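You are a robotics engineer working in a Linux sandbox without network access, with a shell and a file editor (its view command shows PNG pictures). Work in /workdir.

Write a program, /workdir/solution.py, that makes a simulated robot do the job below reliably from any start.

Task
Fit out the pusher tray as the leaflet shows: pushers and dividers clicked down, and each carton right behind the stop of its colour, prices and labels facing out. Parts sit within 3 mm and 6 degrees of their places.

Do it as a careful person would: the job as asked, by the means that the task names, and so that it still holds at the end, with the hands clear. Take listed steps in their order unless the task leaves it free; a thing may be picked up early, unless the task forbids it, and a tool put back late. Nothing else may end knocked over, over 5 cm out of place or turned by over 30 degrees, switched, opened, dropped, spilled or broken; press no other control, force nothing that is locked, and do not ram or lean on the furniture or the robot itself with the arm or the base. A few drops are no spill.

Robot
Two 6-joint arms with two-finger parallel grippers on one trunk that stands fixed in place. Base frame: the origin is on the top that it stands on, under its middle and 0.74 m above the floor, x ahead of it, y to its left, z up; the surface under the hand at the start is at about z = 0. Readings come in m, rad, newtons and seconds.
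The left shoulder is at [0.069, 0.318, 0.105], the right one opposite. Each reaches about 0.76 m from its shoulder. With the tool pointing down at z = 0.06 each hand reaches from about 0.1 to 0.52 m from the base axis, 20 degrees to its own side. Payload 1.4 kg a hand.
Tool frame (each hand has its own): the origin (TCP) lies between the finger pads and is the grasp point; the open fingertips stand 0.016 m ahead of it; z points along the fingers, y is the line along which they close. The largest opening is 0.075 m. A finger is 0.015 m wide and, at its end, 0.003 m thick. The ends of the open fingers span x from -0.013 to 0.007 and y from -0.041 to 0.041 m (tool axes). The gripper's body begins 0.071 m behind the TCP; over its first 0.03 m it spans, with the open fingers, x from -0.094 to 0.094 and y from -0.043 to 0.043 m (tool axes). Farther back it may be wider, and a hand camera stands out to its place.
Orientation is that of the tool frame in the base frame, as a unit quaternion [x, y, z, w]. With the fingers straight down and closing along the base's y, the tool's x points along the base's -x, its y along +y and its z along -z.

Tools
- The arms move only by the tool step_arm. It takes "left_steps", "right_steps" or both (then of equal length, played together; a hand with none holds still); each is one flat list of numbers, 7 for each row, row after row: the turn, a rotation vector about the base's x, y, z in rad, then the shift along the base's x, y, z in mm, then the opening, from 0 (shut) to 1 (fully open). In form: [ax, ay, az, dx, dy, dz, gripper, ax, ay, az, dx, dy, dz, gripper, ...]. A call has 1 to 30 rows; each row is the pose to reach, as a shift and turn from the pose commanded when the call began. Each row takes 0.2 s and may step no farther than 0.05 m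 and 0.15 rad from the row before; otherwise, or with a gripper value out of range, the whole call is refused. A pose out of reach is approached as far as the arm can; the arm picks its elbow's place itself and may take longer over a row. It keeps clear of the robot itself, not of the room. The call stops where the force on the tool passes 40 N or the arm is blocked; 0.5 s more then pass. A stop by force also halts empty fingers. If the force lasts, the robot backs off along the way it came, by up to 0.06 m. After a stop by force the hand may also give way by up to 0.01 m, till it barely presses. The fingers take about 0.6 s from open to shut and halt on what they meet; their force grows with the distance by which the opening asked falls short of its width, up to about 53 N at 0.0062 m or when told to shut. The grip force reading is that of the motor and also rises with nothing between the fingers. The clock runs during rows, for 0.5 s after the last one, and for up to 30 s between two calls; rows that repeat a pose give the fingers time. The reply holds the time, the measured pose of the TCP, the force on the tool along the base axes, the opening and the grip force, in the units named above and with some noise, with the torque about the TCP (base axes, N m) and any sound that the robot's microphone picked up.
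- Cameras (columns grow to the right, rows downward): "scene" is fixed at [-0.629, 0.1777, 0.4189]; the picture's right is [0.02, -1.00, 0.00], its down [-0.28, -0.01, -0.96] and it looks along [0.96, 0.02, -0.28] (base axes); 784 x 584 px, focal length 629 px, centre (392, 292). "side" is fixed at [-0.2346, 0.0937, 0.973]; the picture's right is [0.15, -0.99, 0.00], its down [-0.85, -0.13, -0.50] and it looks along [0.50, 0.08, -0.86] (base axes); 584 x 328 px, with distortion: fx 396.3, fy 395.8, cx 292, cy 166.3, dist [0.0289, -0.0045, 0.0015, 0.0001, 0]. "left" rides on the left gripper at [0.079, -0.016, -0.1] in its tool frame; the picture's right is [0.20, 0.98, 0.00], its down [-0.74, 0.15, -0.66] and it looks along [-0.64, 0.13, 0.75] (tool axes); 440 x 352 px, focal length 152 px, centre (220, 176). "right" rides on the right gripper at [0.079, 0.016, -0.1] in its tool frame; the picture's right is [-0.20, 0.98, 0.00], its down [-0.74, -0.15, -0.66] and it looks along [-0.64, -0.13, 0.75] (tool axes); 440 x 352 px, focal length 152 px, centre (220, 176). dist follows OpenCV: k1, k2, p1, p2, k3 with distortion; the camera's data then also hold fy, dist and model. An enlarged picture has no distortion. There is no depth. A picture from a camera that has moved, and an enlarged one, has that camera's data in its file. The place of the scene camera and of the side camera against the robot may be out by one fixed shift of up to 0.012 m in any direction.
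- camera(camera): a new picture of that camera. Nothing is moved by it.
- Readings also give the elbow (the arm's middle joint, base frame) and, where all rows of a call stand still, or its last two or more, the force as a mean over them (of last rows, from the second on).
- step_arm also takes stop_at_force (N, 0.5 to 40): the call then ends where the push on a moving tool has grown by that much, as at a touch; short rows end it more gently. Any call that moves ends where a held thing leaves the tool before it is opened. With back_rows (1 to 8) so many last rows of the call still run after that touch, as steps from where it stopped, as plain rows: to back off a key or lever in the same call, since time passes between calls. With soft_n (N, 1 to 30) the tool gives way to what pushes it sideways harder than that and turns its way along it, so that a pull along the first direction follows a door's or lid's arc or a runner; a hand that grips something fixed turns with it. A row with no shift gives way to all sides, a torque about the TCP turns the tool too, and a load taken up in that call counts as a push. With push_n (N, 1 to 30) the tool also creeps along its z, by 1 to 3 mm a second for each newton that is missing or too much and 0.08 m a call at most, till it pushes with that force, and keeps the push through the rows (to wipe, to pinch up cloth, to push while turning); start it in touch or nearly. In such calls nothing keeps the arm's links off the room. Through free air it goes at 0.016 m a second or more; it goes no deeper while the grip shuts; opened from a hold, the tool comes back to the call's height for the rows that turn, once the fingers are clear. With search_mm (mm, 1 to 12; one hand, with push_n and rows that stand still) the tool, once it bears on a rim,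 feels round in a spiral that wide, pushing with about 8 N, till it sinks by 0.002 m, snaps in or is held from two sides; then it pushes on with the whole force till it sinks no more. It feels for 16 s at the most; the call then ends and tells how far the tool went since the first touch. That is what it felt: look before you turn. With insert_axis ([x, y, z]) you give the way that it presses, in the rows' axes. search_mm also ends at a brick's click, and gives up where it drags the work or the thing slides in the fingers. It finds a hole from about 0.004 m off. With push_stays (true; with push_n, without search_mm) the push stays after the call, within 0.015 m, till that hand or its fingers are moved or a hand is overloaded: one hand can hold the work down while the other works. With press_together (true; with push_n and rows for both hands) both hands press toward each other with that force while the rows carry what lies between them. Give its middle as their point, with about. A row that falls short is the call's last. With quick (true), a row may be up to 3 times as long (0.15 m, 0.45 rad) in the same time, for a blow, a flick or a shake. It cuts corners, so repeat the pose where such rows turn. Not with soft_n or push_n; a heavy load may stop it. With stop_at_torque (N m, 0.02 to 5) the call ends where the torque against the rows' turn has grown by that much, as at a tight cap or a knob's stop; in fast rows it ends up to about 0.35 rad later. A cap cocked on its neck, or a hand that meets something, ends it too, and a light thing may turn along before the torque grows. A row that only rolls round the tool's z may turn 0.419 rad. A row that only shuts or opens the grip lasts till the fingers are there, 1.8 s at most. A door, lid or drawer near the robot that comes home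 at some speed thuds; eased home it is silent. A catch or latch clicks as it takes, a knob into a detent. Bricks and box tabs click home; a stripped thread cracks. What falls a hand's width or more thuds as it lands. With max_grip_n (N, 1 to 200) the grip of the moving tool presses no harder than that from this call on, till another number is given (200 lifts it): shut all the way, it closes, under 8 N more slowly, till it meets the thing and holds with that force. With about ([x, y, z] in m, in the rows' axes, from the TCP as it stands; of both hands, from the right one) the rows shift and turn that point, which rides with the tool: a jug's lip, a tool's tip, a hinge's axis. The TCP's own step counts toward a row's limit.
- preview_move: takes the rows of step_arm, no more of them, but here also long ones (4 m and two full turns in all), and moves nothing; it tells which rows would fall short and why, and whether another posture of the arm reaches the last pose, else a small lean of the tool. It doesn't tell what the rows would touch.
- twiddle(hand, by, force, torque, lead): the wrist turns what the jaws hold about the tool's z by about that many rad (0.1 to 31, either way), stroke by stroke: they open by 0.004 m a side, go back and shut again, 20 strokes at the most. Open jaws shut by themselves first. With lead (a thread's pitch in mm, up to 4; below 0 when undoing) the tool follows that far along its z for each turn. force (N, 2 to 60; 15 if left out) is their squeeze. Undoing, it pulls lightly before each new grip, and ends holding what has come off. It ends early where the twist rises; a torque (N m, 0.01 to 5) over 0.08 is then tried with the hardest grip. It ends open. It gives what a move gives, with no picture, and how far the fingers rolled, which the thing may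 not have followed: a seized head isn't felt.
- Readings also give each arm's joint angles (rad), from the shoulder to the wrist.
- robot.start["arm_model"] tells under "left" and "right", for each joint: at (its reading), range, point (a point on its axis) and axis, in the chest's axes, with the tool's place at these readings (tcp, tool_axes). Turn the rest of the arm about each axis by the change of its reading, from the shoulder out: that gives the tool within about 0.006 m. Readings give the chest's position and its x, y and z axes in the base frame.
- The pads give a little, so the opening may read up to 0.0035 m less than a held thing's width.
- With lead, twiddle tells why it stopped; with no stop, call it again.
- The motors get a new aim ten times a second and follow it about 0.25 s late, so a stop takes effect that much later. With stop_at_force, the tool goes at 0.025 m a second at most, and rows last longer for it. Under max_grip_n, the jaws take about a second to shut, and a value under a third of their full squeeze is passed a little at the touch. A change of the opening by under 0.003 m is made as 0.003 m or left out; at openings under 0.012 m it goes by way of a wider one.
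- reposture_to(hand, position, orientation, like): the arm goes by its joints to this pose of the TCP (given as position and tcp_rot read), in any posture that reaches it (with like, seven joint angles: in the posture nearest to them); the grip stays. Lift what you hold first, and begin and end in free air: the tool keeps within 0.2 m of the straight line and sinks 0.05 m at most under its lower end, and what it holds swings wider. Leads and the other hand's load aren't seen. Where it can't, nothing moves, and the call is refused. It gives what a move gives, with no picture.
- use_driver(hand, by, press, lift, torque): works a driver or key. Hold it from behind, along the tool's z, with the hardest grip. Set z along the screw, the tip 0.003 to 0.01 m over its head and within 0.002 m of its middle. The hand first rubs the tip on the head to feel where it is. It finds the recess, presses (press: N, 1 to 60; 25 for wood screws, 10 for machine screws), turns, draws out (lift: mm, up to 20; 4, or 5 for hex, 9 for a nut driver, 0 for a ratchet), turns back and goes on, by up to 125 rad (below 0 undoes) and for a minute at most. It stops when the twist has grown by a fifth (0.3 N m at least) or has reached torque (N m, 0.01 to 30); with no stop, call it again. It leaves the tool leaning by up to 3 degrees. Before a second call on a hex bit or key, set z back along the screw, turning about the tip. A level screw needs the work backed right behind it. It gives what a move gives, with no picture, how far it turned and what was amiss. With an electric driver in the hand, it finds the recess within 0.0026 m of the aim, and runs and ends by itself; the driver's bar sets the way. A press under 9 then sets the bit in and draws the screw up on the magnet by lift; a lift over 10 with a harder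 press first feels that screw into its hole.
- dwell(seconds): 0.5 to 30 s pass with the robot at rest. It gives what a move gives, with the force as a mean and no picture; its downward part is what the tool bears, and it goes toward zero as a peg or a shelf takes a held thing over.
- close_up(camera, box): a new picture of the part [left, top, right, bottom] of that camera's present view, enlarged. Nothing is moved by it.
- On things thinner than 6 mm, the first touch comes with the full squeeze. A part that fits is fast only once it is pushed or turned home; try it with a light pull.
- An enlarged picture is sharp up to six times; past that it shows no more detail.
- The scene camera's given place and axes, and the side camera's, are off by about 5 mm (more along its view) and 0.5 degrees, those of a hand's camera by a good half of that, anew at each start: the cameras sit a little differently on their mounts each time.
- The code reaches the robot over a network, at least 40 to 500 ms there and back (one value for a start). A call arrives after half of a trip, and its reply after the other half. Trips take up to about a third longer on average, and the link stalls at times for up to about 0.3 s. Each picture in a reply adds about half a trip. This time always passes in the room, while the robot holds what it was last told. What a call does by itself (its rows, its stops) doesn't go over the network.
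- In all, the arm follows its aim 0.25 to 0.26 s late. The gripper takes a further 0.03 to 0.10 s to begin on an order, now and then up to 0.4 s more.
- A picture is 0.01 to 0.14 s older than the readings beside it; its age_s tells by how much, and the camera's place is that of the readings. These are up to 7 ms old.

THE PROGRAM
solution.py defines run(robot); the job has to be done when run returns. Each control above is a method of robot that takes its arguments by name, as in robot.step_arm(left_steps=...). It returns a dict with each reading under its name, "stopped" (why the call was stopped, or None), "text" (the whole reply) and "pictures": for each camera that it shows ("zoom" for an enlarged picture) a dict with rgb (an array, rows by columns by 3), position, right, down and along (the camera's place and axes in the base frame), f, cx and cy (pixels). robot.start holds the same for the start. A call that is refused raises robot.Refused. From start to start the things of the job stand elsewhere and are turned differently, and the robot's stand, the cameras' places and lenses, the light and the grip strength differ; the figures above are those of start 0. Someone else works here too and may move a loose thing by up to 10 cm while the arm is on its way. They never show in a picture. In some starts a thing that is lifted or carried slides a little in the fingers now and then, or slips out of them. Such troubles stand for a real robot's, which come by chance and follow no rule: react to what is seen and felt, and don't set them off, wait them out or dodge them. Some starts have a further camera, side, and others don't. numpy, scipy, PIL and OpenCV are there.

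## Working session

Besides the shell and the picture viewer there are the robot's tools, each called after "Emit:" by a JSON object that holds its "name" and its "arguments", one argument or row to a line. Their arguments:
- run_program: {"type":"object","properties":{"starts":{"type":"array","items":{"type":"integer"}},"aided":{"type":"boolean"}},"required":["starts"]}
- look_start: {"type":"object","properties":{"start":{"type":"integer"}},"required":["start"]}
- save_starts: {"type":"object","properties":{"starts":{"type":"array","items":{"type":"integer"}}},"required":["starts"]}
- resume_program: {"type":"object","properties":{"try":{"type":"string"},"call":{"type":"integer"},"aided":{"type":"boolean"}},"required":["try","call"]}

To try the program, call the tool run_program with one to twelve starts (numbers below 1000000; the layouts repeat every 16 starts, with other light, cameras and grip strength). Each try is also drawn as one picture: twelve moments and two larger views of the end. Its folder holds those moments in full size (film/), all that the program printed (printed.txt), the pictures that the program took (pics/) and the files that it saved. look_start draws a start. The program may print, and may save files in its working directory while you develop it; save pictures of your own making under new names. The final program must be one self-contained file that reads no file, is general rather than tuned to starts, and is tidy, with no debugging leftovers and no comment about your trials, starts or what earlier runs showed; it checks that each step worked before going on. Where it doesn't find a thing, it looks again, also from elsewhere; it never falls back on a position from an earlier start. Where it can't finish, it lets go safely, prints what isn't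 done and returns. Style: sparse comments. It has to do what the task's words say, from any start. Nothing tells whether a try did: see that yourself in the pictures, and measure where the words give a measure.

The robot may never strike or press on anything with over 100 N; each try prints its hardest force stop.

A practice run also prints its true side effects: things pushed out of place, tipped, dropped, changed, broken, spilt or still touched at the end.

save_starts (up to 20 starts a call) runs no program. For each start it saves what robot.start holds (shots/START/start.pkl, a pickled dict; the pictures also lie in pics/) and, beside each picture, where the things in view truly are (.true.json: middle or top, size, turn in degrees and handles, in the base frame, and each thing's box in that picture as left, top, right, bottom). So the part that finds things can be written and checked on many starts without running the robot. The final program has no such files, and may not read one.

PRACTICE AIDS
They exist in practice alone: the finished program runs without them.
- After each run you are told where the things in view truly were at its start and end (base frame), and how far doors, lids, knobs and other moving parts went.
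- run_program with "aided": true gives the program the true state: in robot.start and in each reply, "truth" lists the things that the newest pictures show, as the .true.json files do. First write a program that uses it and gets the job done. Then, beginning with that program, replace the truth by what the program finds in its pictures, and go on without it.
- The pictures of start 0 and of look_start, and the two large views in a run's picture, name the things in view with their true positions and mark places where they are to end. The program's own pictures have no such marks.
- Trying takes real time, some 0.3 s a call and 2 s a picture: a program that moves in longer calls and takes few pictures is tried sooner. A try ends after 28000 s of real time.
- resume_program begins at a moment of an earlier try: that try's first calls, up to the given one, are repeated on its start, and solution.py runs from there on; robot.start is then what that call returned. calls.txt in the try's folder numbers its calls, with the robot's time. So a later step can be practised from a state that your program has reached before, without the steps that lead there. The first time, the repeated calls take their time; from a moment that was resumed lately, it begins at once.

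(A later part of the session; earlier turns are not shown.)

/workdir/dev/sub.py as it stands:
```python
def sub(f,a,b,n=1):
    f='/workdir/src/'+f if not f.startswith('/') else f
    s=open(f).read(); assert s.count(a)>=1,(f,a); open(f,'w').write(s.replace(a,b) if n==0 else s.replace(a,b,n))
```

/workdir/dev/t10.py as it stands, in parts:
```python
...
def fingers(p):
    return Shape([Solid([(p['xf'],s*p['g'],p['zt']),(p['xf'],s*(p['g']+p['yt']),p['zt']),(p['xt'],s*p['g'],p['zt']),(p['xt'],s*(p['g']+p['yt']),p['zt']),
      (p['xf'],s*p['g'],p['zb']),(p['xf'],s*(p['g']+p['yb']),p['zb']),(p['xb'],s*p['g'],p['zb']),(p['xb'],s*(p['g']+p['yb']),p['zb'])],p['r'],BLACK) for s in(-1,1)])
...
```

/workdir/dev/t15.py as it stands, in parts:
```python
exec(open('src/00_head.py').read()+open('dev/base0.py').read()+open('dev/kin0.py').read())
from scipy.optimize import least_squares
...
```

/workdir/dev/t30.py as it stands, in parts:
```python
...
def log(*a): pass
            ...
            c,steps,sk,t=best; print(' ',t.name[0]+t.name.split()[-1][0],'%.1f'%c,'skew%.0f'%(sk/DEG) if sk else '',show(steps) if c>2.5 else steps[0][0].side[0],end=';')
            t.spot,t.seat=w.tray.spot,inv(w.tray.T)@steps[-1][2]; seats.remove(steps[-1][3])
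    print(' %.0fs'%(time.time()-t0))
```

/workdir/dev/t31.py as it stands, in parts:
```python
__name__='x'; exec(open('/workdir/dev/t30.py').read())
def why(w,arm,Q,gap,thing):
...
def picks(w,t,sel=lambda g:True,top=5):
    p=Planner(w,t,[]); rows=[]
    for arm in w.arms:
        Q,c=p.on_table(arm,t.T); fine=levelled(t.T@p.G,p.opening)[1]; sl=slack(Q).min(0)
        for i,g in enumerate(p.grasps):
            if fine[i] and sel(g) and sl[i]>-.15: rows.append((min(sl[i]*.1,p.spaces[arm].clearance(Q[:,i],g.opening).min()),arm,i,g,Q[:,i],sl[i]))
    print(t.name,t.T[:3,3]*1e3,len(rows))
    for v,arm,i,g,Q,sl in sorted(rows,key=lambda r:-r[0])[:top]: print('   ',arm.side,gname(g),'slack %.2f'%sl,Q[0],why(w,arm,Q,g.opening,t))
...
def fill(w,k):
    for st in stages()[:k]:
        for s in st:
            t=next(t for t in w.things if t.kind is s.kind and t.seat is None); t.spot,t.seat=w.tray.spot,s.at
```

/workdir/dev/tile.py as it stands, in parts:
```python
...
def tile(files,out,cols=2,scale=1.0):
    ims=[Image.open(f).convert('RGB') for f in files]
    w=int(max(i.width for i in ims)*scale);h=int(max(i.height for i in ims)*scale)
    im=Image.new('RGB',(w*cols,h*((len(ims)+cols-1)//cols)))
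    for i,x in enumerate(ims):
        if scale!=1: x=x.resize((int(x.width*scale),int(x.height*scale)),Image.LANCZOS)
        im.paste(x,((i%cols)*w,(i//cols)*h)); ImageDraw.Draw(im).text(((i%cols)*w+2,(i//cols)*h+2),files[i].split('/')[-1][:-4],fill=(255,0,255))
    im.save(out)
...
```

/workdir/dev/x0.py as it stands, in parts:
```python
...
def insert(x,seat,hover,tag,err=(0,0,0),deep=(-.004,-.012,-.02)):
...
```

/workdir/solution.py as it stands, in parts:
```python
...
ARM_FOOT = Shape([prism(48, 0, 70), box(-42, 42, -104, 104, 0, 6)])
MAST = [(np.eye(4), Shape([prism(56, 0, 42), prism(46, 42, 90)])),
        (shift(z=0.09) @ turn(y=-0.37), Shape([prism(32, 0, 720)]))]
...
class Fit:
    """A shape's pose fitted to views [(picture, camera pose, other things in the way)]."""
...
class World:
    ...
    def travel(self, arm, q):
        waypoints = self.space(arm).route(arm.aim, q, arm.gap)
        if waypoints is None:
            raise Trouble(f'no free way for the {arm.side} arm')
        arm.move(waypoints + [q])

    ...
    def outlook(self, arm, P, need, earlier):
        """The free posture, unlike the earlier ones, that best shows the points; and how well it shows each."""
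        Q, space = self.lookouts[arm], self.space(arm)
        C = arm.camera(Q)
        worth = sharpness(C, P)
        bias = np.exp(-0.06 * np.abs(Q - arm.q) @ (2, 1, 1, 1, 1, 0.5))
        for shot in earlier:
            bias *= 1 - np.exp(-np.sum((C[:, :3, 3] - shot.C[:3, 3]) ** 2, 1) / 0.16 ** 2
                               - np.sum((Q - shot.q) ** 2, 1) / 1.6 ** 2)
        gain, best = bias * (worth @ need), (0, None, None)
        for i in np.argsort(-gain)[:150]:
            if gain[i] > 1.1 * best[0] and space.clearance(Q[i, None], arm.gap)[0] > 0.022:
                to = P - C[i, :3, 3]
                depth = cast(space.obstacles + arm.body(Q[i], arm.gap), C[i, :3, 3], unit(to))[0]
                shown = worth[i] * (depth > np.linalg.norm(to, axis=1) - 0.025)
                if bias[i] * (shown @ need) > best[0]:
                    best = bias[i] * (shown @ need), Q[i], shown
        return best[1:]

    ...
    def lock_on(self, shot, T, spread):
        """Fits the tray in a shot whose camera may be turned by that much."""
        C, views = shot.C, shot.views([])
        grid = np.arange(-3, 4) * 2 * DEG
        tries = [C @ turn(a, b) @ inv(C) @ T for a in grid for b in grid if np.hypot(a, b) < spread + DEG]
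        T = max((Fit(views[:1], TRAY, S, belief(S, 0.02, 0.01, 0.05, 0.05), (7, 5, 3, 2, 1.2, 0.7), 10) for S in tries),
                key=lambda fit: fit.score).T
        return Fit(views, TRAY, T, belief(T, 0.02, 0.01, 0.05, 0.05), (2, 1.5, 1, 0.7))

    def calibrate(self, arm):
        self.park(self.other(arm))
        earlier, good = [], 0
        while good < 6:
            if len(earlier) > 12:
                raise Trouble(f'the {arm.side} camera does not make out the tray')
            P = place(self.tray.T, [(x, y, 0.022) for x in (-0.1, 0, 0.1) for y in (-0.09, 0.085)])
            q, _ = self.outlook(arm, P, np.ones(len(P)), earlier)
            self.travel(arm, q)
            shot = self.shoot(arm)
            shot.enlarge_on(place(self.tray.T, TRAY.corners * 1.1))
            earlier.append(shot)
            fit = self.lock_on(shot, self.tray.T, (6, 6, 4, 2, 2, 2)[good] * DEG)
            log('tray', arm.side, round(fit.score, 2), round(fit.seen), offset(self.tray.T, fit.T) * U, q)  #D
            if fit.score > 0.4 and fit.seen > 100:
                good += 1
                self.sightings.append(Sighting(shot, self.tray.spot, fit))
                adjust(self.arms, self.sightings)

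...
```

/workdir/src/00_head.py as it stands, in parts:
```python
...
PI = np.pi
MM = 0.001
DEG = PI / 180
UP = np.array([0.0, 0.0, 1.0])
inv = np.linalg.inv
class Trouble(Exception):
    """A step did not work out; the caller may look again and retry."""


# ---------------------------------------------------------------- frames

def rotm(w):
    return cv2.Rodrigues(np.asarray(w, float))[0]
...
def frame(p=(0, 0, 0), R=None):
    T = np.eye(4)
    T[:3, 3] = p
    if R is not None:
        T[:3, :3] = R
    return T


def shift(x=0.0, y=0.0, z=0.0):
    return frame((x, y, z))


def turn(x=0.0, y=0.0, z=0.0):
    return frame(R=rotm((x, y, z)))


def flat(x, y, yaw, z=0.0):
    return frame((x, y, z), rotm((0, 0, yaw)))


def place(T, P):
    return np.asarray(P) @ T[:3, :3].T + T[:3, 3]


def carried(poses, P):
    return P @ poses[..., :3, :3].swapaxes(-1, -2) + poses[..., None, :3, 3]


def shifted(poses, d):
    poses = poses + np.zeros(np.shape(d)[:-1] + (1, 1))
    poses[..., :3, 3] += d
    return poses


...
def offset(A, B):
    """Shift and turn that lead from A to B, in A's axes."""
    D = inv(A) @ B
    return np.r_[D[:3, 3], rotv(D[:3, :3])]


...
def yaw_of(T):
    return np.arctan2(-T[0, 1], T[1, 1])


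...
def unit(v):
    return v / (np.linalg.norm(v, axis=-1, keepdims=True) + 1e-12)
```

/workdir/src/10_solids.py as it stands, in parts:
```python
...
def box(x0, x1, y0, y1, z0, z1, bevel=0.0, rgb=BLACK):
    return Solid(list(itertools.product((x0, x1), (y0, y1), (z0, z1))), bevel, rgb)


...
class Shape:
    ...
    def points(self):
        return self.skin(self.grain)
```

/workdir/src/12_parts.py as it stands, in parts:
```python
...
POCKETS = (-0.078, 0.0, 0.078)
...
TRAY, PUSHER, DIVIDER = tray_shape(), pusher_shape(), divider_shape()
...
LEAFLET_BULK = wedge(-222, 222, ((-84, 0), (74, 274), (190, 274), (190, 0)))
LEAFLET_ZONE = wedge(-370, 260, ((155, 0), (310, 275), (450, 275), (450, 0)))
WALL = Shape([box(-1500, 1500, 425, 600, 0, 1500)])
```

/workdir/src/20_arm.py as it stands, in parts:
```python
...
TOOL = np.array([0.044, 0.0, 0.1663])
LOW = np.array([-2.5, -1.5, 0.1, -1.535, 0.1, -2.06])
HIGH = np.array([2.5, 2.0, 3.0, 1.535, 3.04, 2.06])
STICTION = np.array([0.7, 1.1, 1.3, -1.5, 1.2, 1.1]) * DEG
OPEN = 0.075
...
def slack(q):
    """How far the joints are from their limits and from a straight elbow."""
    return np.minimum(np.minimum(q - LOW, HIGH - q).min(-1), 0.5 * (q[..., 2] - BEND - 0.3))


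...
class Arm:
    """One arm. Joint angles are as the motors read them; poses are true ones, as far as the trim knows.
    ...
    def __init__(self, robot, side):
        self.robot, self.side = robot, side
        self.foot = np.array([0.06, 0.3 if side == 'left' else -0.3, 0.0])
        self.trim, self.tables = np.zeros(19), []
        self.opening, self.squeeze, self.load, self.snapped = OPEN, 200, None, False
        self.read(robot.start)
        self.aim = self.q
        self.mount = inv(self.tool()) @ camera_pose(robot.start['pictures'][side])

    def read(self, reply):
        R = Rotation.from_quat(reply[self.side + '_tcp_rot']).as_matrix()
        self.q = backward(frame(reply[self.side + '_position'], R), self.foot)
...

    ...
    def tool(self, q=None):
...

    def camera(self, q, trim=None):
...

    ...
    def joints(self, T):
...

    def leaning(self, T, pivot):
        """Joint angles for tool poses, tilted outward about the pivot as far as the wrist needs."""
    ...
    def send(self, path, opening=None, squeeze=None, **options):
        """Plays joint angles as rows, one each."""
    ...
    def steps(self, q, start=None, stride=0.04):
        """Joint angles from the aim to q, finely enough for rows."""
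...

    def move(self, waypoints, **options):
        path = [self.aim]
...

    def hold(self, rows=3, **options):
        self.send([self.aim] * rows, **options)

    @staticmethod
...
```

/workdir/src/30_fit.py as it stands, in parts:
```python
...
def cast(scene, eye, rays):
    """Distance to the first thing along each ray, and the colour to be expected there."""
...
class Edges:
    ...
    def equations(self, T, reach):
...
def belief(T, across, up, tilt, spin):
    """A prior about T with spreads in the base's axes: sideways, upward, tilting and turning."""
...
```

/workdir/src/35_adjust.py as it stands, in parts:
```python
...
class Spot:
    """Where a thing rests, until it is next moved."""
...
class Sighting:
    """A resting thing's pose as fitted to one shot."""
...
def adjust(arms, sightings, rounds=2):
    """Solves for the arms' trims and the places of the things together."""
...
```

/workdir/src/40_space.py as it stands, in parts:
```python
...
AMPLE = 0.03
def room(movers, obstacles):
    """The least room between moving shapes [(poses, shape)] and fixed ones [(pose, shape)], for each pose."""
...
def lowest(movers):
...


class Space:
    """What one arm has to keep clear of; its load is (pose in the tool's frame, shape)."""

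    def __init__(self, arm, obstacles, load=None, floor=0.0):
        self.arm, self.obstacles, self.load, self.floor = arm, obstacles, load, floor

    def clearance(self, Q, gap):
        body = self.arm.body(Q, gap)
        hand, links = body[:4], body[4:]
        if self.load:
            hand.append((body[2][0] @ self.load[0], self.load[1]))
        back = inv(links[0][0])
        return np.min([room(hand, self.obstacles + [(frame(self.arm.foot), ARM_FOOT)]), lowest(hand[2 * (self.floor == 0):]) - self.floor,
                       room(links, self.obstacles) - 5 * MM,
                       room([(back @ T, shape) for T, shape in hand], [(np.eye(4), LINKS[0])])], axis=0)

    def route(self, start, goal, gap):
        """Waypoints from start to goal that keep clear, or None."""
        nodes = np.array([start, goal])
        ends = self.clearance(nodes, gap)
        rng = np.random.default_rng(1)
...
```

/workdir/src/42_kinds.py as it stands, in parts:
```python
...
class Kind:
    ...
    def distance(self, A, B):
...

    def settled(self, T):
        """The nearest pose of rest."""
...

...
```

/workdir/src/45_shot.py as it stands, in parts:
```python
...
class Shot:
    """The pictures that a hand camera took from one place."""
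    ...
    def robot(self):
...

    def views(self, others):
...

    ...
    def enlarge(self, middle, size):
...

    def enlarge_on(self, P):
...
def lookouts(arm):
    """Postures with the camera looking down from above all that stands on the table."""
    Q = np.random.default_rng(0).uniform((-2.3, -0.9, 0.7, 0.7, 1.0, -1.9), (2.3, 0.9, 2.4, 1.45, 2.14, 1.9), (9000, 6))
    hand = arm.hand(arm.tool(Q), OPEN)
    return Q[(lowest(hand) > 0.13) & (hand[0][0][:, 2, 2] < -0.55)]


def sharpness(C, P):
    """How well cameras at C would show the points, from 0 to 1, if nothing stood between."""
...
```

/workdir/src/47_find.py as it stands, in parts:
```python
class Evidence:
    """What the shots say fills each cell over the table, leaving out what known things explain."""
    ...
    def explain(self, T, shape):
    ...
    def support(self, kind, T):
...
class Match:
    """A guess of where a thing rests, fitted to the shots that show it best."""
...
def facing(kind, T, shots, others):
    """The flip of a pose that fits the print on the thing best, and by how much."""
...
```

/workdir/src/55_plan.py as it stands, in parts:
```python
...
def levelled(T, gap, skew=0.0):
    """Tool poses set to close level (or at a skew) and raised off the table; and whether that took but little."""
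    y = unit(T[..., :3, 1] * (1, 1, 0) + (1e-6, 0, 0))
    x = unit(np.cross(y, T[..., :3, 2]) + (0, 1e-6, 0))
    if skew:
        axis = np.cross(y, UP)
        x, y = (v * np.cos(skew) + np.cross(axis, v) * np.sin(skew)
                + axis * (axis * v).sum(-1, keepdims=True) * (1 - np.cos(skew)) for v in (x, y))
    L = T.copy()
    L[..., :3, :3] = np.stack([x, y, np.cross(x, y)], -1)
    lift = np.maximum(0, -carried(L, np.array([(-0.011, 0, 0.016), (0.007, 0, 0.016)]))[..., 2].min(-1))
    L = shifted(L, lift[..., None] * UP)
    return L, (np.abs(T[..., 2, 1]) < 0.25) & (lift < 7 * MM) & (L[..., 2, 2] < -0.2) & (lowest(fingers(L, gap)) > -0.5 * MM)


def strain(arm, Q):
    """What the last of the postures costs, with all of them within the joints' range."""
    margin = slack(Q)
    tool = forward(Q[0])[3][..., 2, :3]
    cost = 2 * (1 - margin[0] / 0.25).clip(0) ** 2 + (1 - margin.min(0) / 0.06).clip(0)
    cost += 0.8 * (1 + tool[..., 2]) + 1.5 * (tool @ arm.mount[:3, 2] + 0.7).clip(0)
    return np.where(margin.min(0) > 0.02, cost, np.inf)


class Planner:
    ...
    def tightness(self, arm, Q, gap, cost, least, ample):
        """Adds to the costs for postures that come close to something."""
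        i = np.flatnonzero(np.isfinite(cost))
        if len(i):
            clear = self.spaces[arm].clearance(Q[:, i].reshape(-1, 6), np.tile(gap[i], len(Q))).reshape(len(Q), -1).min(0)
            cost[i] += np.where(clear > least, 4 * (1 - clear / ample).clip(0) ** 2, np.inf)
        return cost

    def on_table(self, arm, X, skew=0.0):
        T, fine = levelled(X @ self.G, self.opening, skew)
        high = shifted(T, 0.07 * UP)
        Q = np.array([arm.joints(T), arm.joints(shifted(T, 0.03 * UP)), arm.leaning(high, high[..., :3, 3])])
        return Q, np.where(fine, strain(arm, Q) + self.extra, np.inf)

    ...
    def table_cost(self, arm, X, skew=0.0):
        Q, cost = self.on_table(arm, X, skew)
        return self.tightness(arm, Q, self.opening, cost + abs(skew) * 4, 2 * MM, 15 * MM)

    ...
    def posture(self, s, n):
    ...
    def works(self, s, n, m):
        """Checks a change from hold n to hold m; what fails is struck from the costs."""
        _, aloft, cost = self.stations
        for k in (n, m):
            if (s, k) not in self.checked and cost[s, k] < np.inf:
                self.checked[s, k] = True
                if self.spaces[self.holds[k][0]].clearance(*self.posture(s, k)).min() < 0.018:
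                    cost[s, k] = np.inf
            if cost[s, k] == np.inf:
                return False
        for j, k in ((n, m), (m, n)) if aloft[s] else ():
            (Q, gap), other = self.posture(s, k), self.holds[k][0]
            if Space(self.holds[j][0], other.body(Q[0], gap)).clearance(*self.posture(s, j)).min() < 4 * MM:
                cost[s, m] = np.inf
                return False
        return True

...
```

```bash
cd /workdir; python3 - <<'E'
exec(open('dev/sub.py').read())
sub('20_arm.py','LOW = np.array([-2.5,','LOW = np.array([-2.57,'); sub('20_arm.py','HIGH = np.array([2.5,','HIGH = np.array([3.0,')
sub('20_arm.py','''    def hold(self, rows=3, **options):
        self.send([self.aim] * rows, **options)
''','''    def part(self, opening):
        """Takes the strain off the joints and opens the fingers."""
        self.send(self.steps(self.q) + [self.q] * 2)
        self.send([self.aim] * 4, opening)

    def holds(self, grasp):
        return max(grasp.width - 6 * MM, 0.9 * MM) < self.gap < grasp.width + 6 * MM
''')
sub('40_space.py','''    def __init__(self, arm, obstacles, load=None, floor=0.0):
        self.arm, self.obstacles, self.load, self.floor = arm, obstacles, load, floor

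    def clearance(self, Q, gap):
        body = self.arm.body(Q, gap)
        hand, links = body[:4], body[4:]
        if self.load:
            hand.append((body[2][0] @ self.load[0], self.load[1]))
        back = inv(links[0][0])
        return np.min([room(hand, self.obstacles + [(frame(self.arm.foot), ARM_FOOT)]), lowest(hand[2 * (self.floor == 0):]) - self.floor,
''','''    def __init__(self, arm, obstacles, load=None, floor=0.0):
        self.arm, self.obstacles, self.load, self.floor = arm, obstacles, load, floor

    def hand(self, body):
        return body[:4] + ([(body[2][0] @ self.load[0], self.load[1])] if self.load else [])

    def height(self, Q):
        return lowest(self.hand(self.arm.body(Q, self.arm.gap)))

    def clearance(self, Q, gap, grazing=False):
        """The room in each posture; grazing lets the fingers and the load touch the table."""
        body = self.arm.body(Q, gap)
        hand, links = self.hand(body), body[4:]
        back = inv(links[0][0])
        return np.min([room(hand, self.obstacles + [(frame(self.arm.foot), ARM_FOOT)]),
                       lowest(hand[2:4] if grazing else hand) - self.floor,
''')
f='55_plan.py'
sub(f,'''            clear = self.spaces[arm].clearance(Q[:, i].reshape(-1, 6), np.tile(gap[i], len(Q))).reshape(len(Q), -1).min(0)
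''','''            clear = self.spaces[arm].clearance(Q[:, i].reshape(-1, 6), np.tile(gap[i], len(Q)), True)
            clear = clear.reshape(len(Q), -1).min(0)
''')
sub(f,'''clearance(*self.posture(s, k)).min() < 0.018''','''clearance(*self.posture(s, k), True).min() < 0.016''')
sub(f,'''                axis * (axis''' if False else '''    L = T.copy()
    L[..., :3, :3] = np.stack([x, y, np.cross(x, y)], -1)
''','''    L = T.copy()
    L[..., :3, :3] = np.stack([x, y, np.cross(x, y)], -1)
    L = shifted(L, 8 * MM * (T - L)[..., :3, 2])
''')
sub(f,'''        T, fine = levelled(X @ self.G, self.opening, skew)''','''        T, fine = levelled(X @ self.G, widened(self.opening, skew), skew)''')
sub(f,'''Q, self.opening, cost + abs(skew) * 4,''','''Q, widened(self.opening, skew), cost + abs(skew) * 4,''')
sub(f,'''def strain(arm, Q):
    """What the last of the postures costs,''','''def widened(opening, skew):
    return np.minimum(OPEN, opening + 0.028 * abs(skew))


def strain(arm, Q):
    """What the first of the postures costs,''')
sub('45_shot.py','(-2.3, -0.9, 0.7, 0.7, 1.0, -1.9), (2.3, 0.9, 2.4, 1.45, 2.14, 1.9)','(-2.4, -0.9, 0.7, 0.7, 1.0, -1.9), (2.7, 0.9, 2.4, 1.45, 2.14, 1.9)')
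E
cat > src/50_world.py <<'E'
# ---------------------------------------------------------------- the table and what stands on it

CRUISE = 0.13
CANOPY = Shape([box(-170, 170, -150, 140, 0, 350)])


class Thing:
    """A thing of the job: not found, resting at a spot, held by an arm or fitted into the tray."""

    def __init__(self, kind):
        self.kind, self.shape, self.name = kind, kind.shape, kind.name
        self.spot = self.arm = self.grasp = self.grip = self.seat = self.last = None

    @property
    def T(self):
        if self.arm:
            return self.arm.tool() @ self.grip
        if self.seat:
            return self.spot.T @ self.seat.at
        return self.spot and self.spot.T

    def take(self, arm, grasp, grip):
        self.leave(None)
        self.arm, self.grasp, self.grip, arm.load = arm, grasp, grip, self

    def leave(self, spot, seat=None):
        if self.T is not None:
            self.last = self.T
        if self.arm:
            self.arm.load = None
        self.arm, self.spot, self.seat = None, spot, seat


class World:
    """What is known of the things, and how the arms get about among them."""

    def __init__(self, robot):
        self.robot = robot
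        self.arms = [Arm(robot, side) for side in ('left', 'right')]
        kinds = [TRAY_KIND, LEAFLET_KIND, HOLDER_KIND, *CARTON_KINDS.values(), *STOP_KINDS.values()]
        self.things = [Thing(kind) for kind in kinds + 3 * [PUSHER_KIND] + 4 * [DIVIDER_KIND]]
        self.tray, self.leaflet, self.holder = self.things[:3]
        self.bounds, self.floor, self.table = [], 0.1, None

    def other(self, arm):
        return self.arms[arm is self.arms[0]]

    def scene(self, *but):
        return [(t.T, t.shape) for t in self.things if t.T is not None and t not in but]

    def fixtures(self, but=None):
        return self.bounds + MAST + [(frame(arm.foot), ARM_FOOT) for arm in self.arms if arm is not but]

    def space(self, arm, but=None, parked=False):
        """What the arm has to keep clear of, with the other arm as it stands or parked."""
        other, load = self.other(arm), arm.load is not but and arm.load
        body = other.body(self.rest_posture(other), OPEN) if parked else other.body(other.q, other.gap)
        return Space(arm, self.scene(but, arm.load, self.leaflet) + self.fixtures(arm) + body,
                     load and (load.grip, load.shape), self.floor)

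    def free_spots(self, thing, count):
        """Upright poses, well clear of all else, on the part of the table that is known to be there."""
        low, high = self.table.min_bound, self.table.max_bound
        X = np.array([flat(*p) for p in np.random.default_rng(0).uniform((*low, 0), (*high, 2 * PI), (20 * count, 3))])
        corners = carried(X, thing.shape.corners)[..., :2]
        X = X[(corners @ self.table.equations[:, :2].T + self.table.equations[:, 2]).max((1, 2)) < 0]
        return X[room([(X, thing.shape)], self.scene(thing) + self.fixtures()) >= AMPLE][:count]

    def rest_posture(self, arm):
        side = np.sign(arm.foot[1])
        Q = np.array([(side * a, -0.62 - back, 1.95 + back, 1.42, PI / 2, 0)
                      for back in (0, 0.25, 0.45) for a in (1.0, 0.5, 1.6, 2.2, 0)] + [(2.9, 0, 1.5, 1.35, PI / 2, 0)])
        body = arm.body(Q, OPEN)
        over_tray = room(body, [(self.tray.T, CANOPY)] if self.tray.spot else [])
        return Q[(np.minimum(room(body, self.bounds + MAST), 0.025) + 0.1 * over_tray).argmax()]

    def travel(self, arm, q, opening=None):
        space, gap = self.space(arm), max(arm.gap, opening or 0)
        for floor in (min(CRUISE, *space.height(np.array([arm.aim, q]))) - 0.024, 0):
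            space.floor = max(floor, self.floor)
            waypoints = space.route(arm.aim, q, gap)
            if waypoints:
                return arm.move(waypoints + [q], opening=opening)
        raise Trouble(f'no free way for the {arm.side} arm')

    def ladder(self, arm, T, gap):
        """Postures straight up from a tool pose, to above all that stands on the table if the arm gets there."""
        poses = shifted(T, np.arange(0, 0.17, 0.016)[:, None] * UP)
        Q, space = arm.leaning(poses, poses[:, :3, 3]), self.space(arm)
        clear = space.clearance(Q, gap, True)
        fine = (slack(Q) > 0.02) & (clear > np.minimum(0.012, np.maximum.accumulate(clear) - 3 * MM))
        fine[1:] &= space.height(Q[:-1]) < CRUISE
        fine[0] = True
        return list(Q[np.logical_and.accumulate(fine)])

    def descend(self, arm, T, opening=None):
        self.park(self.other(arm))
        rungs = self.ladder(arm, T, opening or arm.gap)
        self.travel(arm, rungs[-1], opening)
        if len(rungs) > 1:
            arm.move(rungs[-2::-1] + rungs[:1])

    def ascend(self, arm):
        rungs = self.ladder(arm, arm.tool(arm.aim), arm.gap)
        if len(rungs) > 1:
            arm.move(rungs[1:])

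    def park(self, arm):
        q = self.rest_posture(arm)
        if np.abs(arm.aim - q).max() > 0.1:
            self.ascend(arm)
            self.travel(arm, q)


E
cat > src/52_survey.py <<'E'
# ---------------------------------------------------------------- finding the things

def best_fit(views, shape, starts, prior, reach):
    """The best of several fits in the first view, refined in all; prior gives the belief for each start."""
    T = max((Fit(views[:1], shape, S, prior(S), np.geomspace(reach, 1, 5), 9) for S in starts), key=lambda fit: fit.score).T
    return Fit(views, shape, T, prior(T), (2.5, 2, 1.5, 1, 0.7))


class Survey(World):
    """Finds the things and keeps track of them with the hand cameras."""

    def __init__(self, robot):
        super().__init__(robot)
        self.lookouts = {arm: lookouts(arm) for arm in self.arms}
        self.sightings = []

    def shoot(self, arm):
        return Shot(arm, self.other(arm), self.robot.camera(camera=arm.side)['pictures'][arm.side])

    def outlook(self, arm, P, need, earlier):
        """The free posture, unlike the earlier ones, that best shows the points; and how well it shows each."""
        Q, space = self.lookouts[arm], self.space(arm)
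        C = arm.camera(Q)
        worth = sharpness(C, P)
        bias = np.exp(-0.06 * np.abs(Q - arm.q) @ (2, 1, 1, 1, 1, 0.5))
        for q in earlier:
            bias *= 1 - np.exp(-np.sum((C - arm.camera(q))[:, :3, 3] ** 2, 1) / 0.16 ** 2 - np.sum((Q - q) ** 2, 1) / 1.6 ** 2)
        gain, best = bias * (worth @ need), (0, None, None)
        for i in np.argsort(-gain)[:200]:
            if gain[i] > 1.1 * best[0] and space.clearance(Q[i, None], arm.gap)[0] > 0.022:
                to = P - C[i, :3, 3]
                depth = cast(space.obstacles + arm.body(Q[i], arm.gap), C[i, :3, 3], unit(to))[0]
                shown = worth[i] * (depth > np.linalg.norm(to, axis=1) - 0.025)
                if bias[i] * (shown @ need) > best[0]:
                    best = bias[i] * (shown @ need), Q[i], shown
        return best[1:]

    def tour(self, arm, P, most, enough=0.0, earlier=()):
        """Yields shots of the points from several sides, until they have been seen well enough."""
        self.park(self.other(arm))
        self.ascend(arm)
        need, earlier = np.ones(len(P)), list(earlier)
        for _ in range(most):
            q, shown = self.outlook(arm, P, need / need.mean(), earlier)
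            if q is None or need.mean() < enough:
                return
            earlier.append(q)
            try:
                self.travel(arm, q, None if arm.load else OPEN)
            except NoWay:
                continue
            need *= 1 - 0.6 * shown
            yield self.shoot(arm)

    def scan(self, P, most):
        """Shots of a part of the table, each arm taking the points nearer to it."""
        far, shots = cdist(P, [arm.foot for arm in self.arms]), []
        for k in (1, 0):
            mine = (far.argmin(1) == k) & (far.min(1) > 0.1)
            for shot in self.tour(self.arms[k], P[mine], most, 0.1) if mine.sum() > 2 else ():
                for u in (0.25, 0.75):
                    shot.enlarge(shot.wide.size * (u, 0.25), shot.wide.size / 2)
                shots.append(shot)
        return shots

    def inspect(self, P, count, earlier=()):
        """Close shots of one thing."""
        shots = []
        for arm in sorted(self.arms, key=lambda arm: np.linalg.norm(arm.foot - P.mean(0)) + bool(arm.load)):
            for shot in self.tour(arm, P, count - len(shots), earlier=[s.q for s in earlier if s.arm is arm]):
                shot.enlarge_on(P)
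                shots.append(shot)
            if len(shots) == count:
                break
        return shots

    def rise(self):
        for arm in self.arms:
            T = arm.tool()
            lifted = arm.joints(frame((*T[:2, 3], max(T[2, 3], 0.165)), T[:3, :3]))
            lifted[3] = min(lifted[3], 1.5)
            arm.move([lifted, np.array([arm.q[0], -0.62, 1.95, 1.42, PI / 2, 0])])

    def lock_on(self, shot, T, spread):
        """Fits the tray in a shot whose camera may be turned by that much."""
        C, grid = shot.C, np.arange(-3, 4) * 2 * DEG
        starts = [C @ turn(a, b) @ inv(C) @ T for a in grid for b in grid if np.hypot(a, b) < spread + DEG]
        return best_fit(shot.views([]), TRAY, starts, lambda S: belief(S, 0.02, 0.01, 0.05, 0.05), 7)

    def tray_in(self, shot):
        area = np.mgrid[-0.1:0.7:0.05, -0.5:0.7:0.05].reshape(2, -1).T
        guesses = Evidence([shot], [], area).guesses(TRAY_KIND, 6)
        fits = [Fit(shot.views([])[:1], TRAY, S, belief(S, 0.03, 0.02, 0.08, 0.1), (16, 11, 8, 5, 3, 2, 1), 10)
                for T in guesses for S in (T @ turn(z=k * PI / 2) for k in range(4))]
        fits = [self.lock_on(shot, fit.T, 2 * DEG) for fit in sorted(fits, key=lambda fit: -fit.score)[:4]]
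        return [fit for fit in fits if fit.seen > 70]

    def find_tray(self):
        fits = []
        for arm, heading in itertools.product(self.arms, (0, -0.8, -0.4, 0.6, -1.3)):
            self.travel(arm, np.array([heading * np.sign(arm.foot[1]), -0.3, 1.75, 1.43, PI / 2, 0]))
            fits += self.tray_in(self.shoot(arm))
            best = max(fits, key=lambda fit: fit.score, default=None)
            log('tray?', arm.side, heading, best and (round(best.score, 2), round(best.seen), best.T[:3, 3] * 1e3))  #D
            if best and best.score > (0.6 if heading == 0 else 0.5):
                self.tray.spot = Spot(TRAY_KIND.settled(best.T))
                return arm
        raise Trouble('the tray was not found')

    def calibrate(self, arm):
        good, P = 0, place(self.tray.T, [(x, y, 0.022) for x in (-0.1, 0, 0.1) for y in (-0.09, 0.085)])
        for shot in self.tour(arm, P, 14):
            shot.enlarge_on(place(self.tray.T, TRAY.corners * 1.1))
            fit = self.lock_on(shot, self.tray.T, (6, 6, 4, 2, 2, 2)[good] * DEG)
            log('tray', arm.side, round(fit.score, 2), round(fit.seen), offset(self.tray.T, fit.T) * U)  #D
            if fit.score > 0.4 and fit.seen > 100:
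                good += 1
                self.sightings.append(Sighting(shot, self.tray.spot, fit))
                adjust(self.arms, self.sightings)
                self.bounds = [(self.tray.T, WALL), (self.tray.T, LEAFLET_ZONE)]
            if good == 6:
                return
        if good < 3:
            raise Trouble(f'the {arm.side} camera does not make out the tray')

    def adopt(self, thing, match):
        self.sightings = [s for s in self.sightings if s.spot is not thing.spot]
        thing.leave(Spot(match.T))
        self.sightings += [Sighting(shot, thing.spot, fit) for shot, fit in match.fits.items()
                           if fit.score > 0.4 and thing is not self.leaflet]

    def vacant(self, kind, T):
        P = place(T, kind.shape.points)
        return all((t.shape.distance(place(inv(t.T), P)) < (3 * MM if t.kind is kind else -2 * MM)).mean() < 0.3
                   for t in self.things if t.T is not None)

    def best_match(self, kind, evidence, shots, count):
        if kind is LEAFLET_KIND:
            guesses = evidence.guesses(kind, 10, yaw_of(self.tray.T) + np.arange(-20, 21, 2.5) * DEG)
        else:
            guesses = evidence.guesses(kind, count)
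        if kind in STOP_KINDS.values() and self.holder.spot:
            pockets = [self.holder.T @ shift(x, 0, 0.012) for x in POCKETS]
            guesses.insert(0, max(pockets, key=lambda T: evidence.support(kind, T)))
        best = None
        for T in guesses:
            match = Match(kind, T, shots, self.scene(), 14 if kind is LEAFLET_KIND else 8)
            if self.vacant(kind, match.T) and (best is None or match.score > best.score):
                best = match
                if best.score > 0.64:
                    break
        return best and max(best, Match(kind, best.T, shots, self.scene(), 4), key=lambda match: match.score)

    def missing(self):
        return [t for t in self.things if t.T is None]

    def find(self, shots, P):
        """Searches the shots for the missing things, round the points. What is doubtful gets a closer look."""
        sought = self.missing()
        for attempt in range(4):
            if not self.missing() or not shots:
                break
            evidence, failed = Evidence(shots, self.scene() + self.bounds[:1], P), set()
            for thing in self.missing():
                match = thing.kind not in failed and self.best_match(thing.kind, evidence, shots, 12 + 10 * attempt)
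                sure = 0.3 if thing is self.leaflet else 0.55
                if match and attempt and 0.2 < match.score < sure:
                    closer = self.inspect(place(match.T, thing.shape.corners), 2)
                    match = Match(thing.kind, match.T, closer or shots, self.scene())
                    shots, sure = shots + closer, min(sure, 0.45)
                log('find', attempt, thing.name, match and ('%.2f' % match.score, round(match.seen), match.T[:3, 3] * 1e3, match.T[2, :3]))  #D
                if match and match.score > sure:
                    self.adopt(thing, match)
                    evidence.explain(match.T, thing.shape)
                else:
                    failed.add(thing.kind)
        adjust(self.arms, self.sightings)
        for thing in sought:
            if thing.spot:
                self.refine(thing, shots)
        adjust(self.arms, self.sightings)

    def refine(self, thing, shots):
        """Fits a found thing once more, and tells its front from its back."""
        closer, others = [], self.scene(thing)
        for _ in range(4):
            T = Match(thing.kind, thing.T, shots + closer, others, 4).T
            flip, margin = facing(thing.kind, T, shots + closer, others) if thing.kind.marks else (np.eye(4), 9)
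            log('refine', thing.name, offset(thing.T, T) * U, round(margin, 1))  #D
            if margin > 3.5:
                break
            closer += self.inspect(place(T, thing.shape.corners), 2, closer)
        self.adopt(thing, Match(thing.kind, T @ flip, shots + closer, others, 3))

    def area(self):
        """Points over the part of the table that the things may stand on."""
        grid = np.mgrid[-0.46:0.55:0.05, -0.27:0.36:0.05, 0.03:0.04].reshape(3, -1).T
        return place(self.bounds[0][0], grid)

    def unhidden(self, P):
        T, shape = self.bounds[1]
        return P[shape.distance(place(inv(T), P)) > -0.03]

    def survey(self):
        self.rise()
        first = self.find_tray()
        self.bounds = [(self.tray.T, WALL), (self.tray.T, LEAFLET_ZONE)]
        for arm in (first, self.other(first)):
            self.calibrate(arm)
        self.find(self.scan(self.unhidden(self.area()), 12), self.area())
        if self.leaflet.spot:
            self.bounds[1] = self.leaflet.T, LEAFLET_BULK
        known = self.scene(self.leaflet) + [(frame(arm.foot), ARM_FOOT) for arm in self.arms]
        self.table = ConvexHull(np.vstack([place(T, shape.corners)[:, :2] for T, shape in known]))
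        self.floor = 0.0

    def review(self, shots, things):
        """Forgets those of the things that the shots should show and don't. Tells whether there were any."""
        gone = []
        for thing in things:
            match = Match(thing.kind, thing.T, shots, self.scene(thing), 6, 2)
            log('   review', thing.name, '%.2f' % match.score, round(match.seen), '%.1f' % (1e3 * thing.kind.distance(thing.T, match.T)))  #D
            if match.seen > 40 and (match.score < 0.25 or match.score > 0.5 and thing.kind.distance(thing.T, match.T) > 0.014):
                gone.append(thing)
        for thing in gone:
            thing.leave(None)
        return bool(gone)

    def loose(self, P=None, reach=0.0):
        """The things that rest outside the tray; all, or those near the points."""
        return [t for t in self.things[2:] if t.spot and not t.seat
                and (P is None or t.shape.distance(place(inv(t.T), P)).min() < reach)]

    def seek(self):
        """Looks for the missing things round where they last were, then farther and farther."""
        for reach in (0.13, 0.26, 2.0):
            lost = [t for t in self.missing() if t is not self.leaflet]
            if not lost:
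                return
            P = self.area()
            if all(t.last is not None for t in lost):
                P = P[cdist(P[:, :2], [place(t.last, t.shape.middle)[:2] for t in lost]).min(1) < reach]
            shots = self.scan(self.unhidden(P), 3 + len(P) // 25) if len(P) else []
            if shots:
                self.review(shots, self.loose(P, 0.03))
                self.find(shots, P)


E
python3 - <<'E'
exec(open('/workdir/dev/sub.py').read())
sub('00_head.py','''retry."""
''','''retry."""


class NoWay(Trouble):
    """No collision-free route was found; nothing has moved."""
''')
sub('50_world.py',"raise Trouble(f'no free way","raise NoWay(f'no free way")
sub('/workdir/dev/t30.py','t.spot,t.seat=w.tray.spot,inv(w.tray.T)@steps[-1][2];','t.leave(w.tray.spot,steps[-1][3]);')
sub('/workdir/dev/t31.py','t.spot,t.seat=w.tray.spot,s.at','t.leave(w.tray.spot,s)')
sub('/workdir/dev/t31.py','g.opening).min()','g.opening,True).min()')
E
```

```text
(no output)
```

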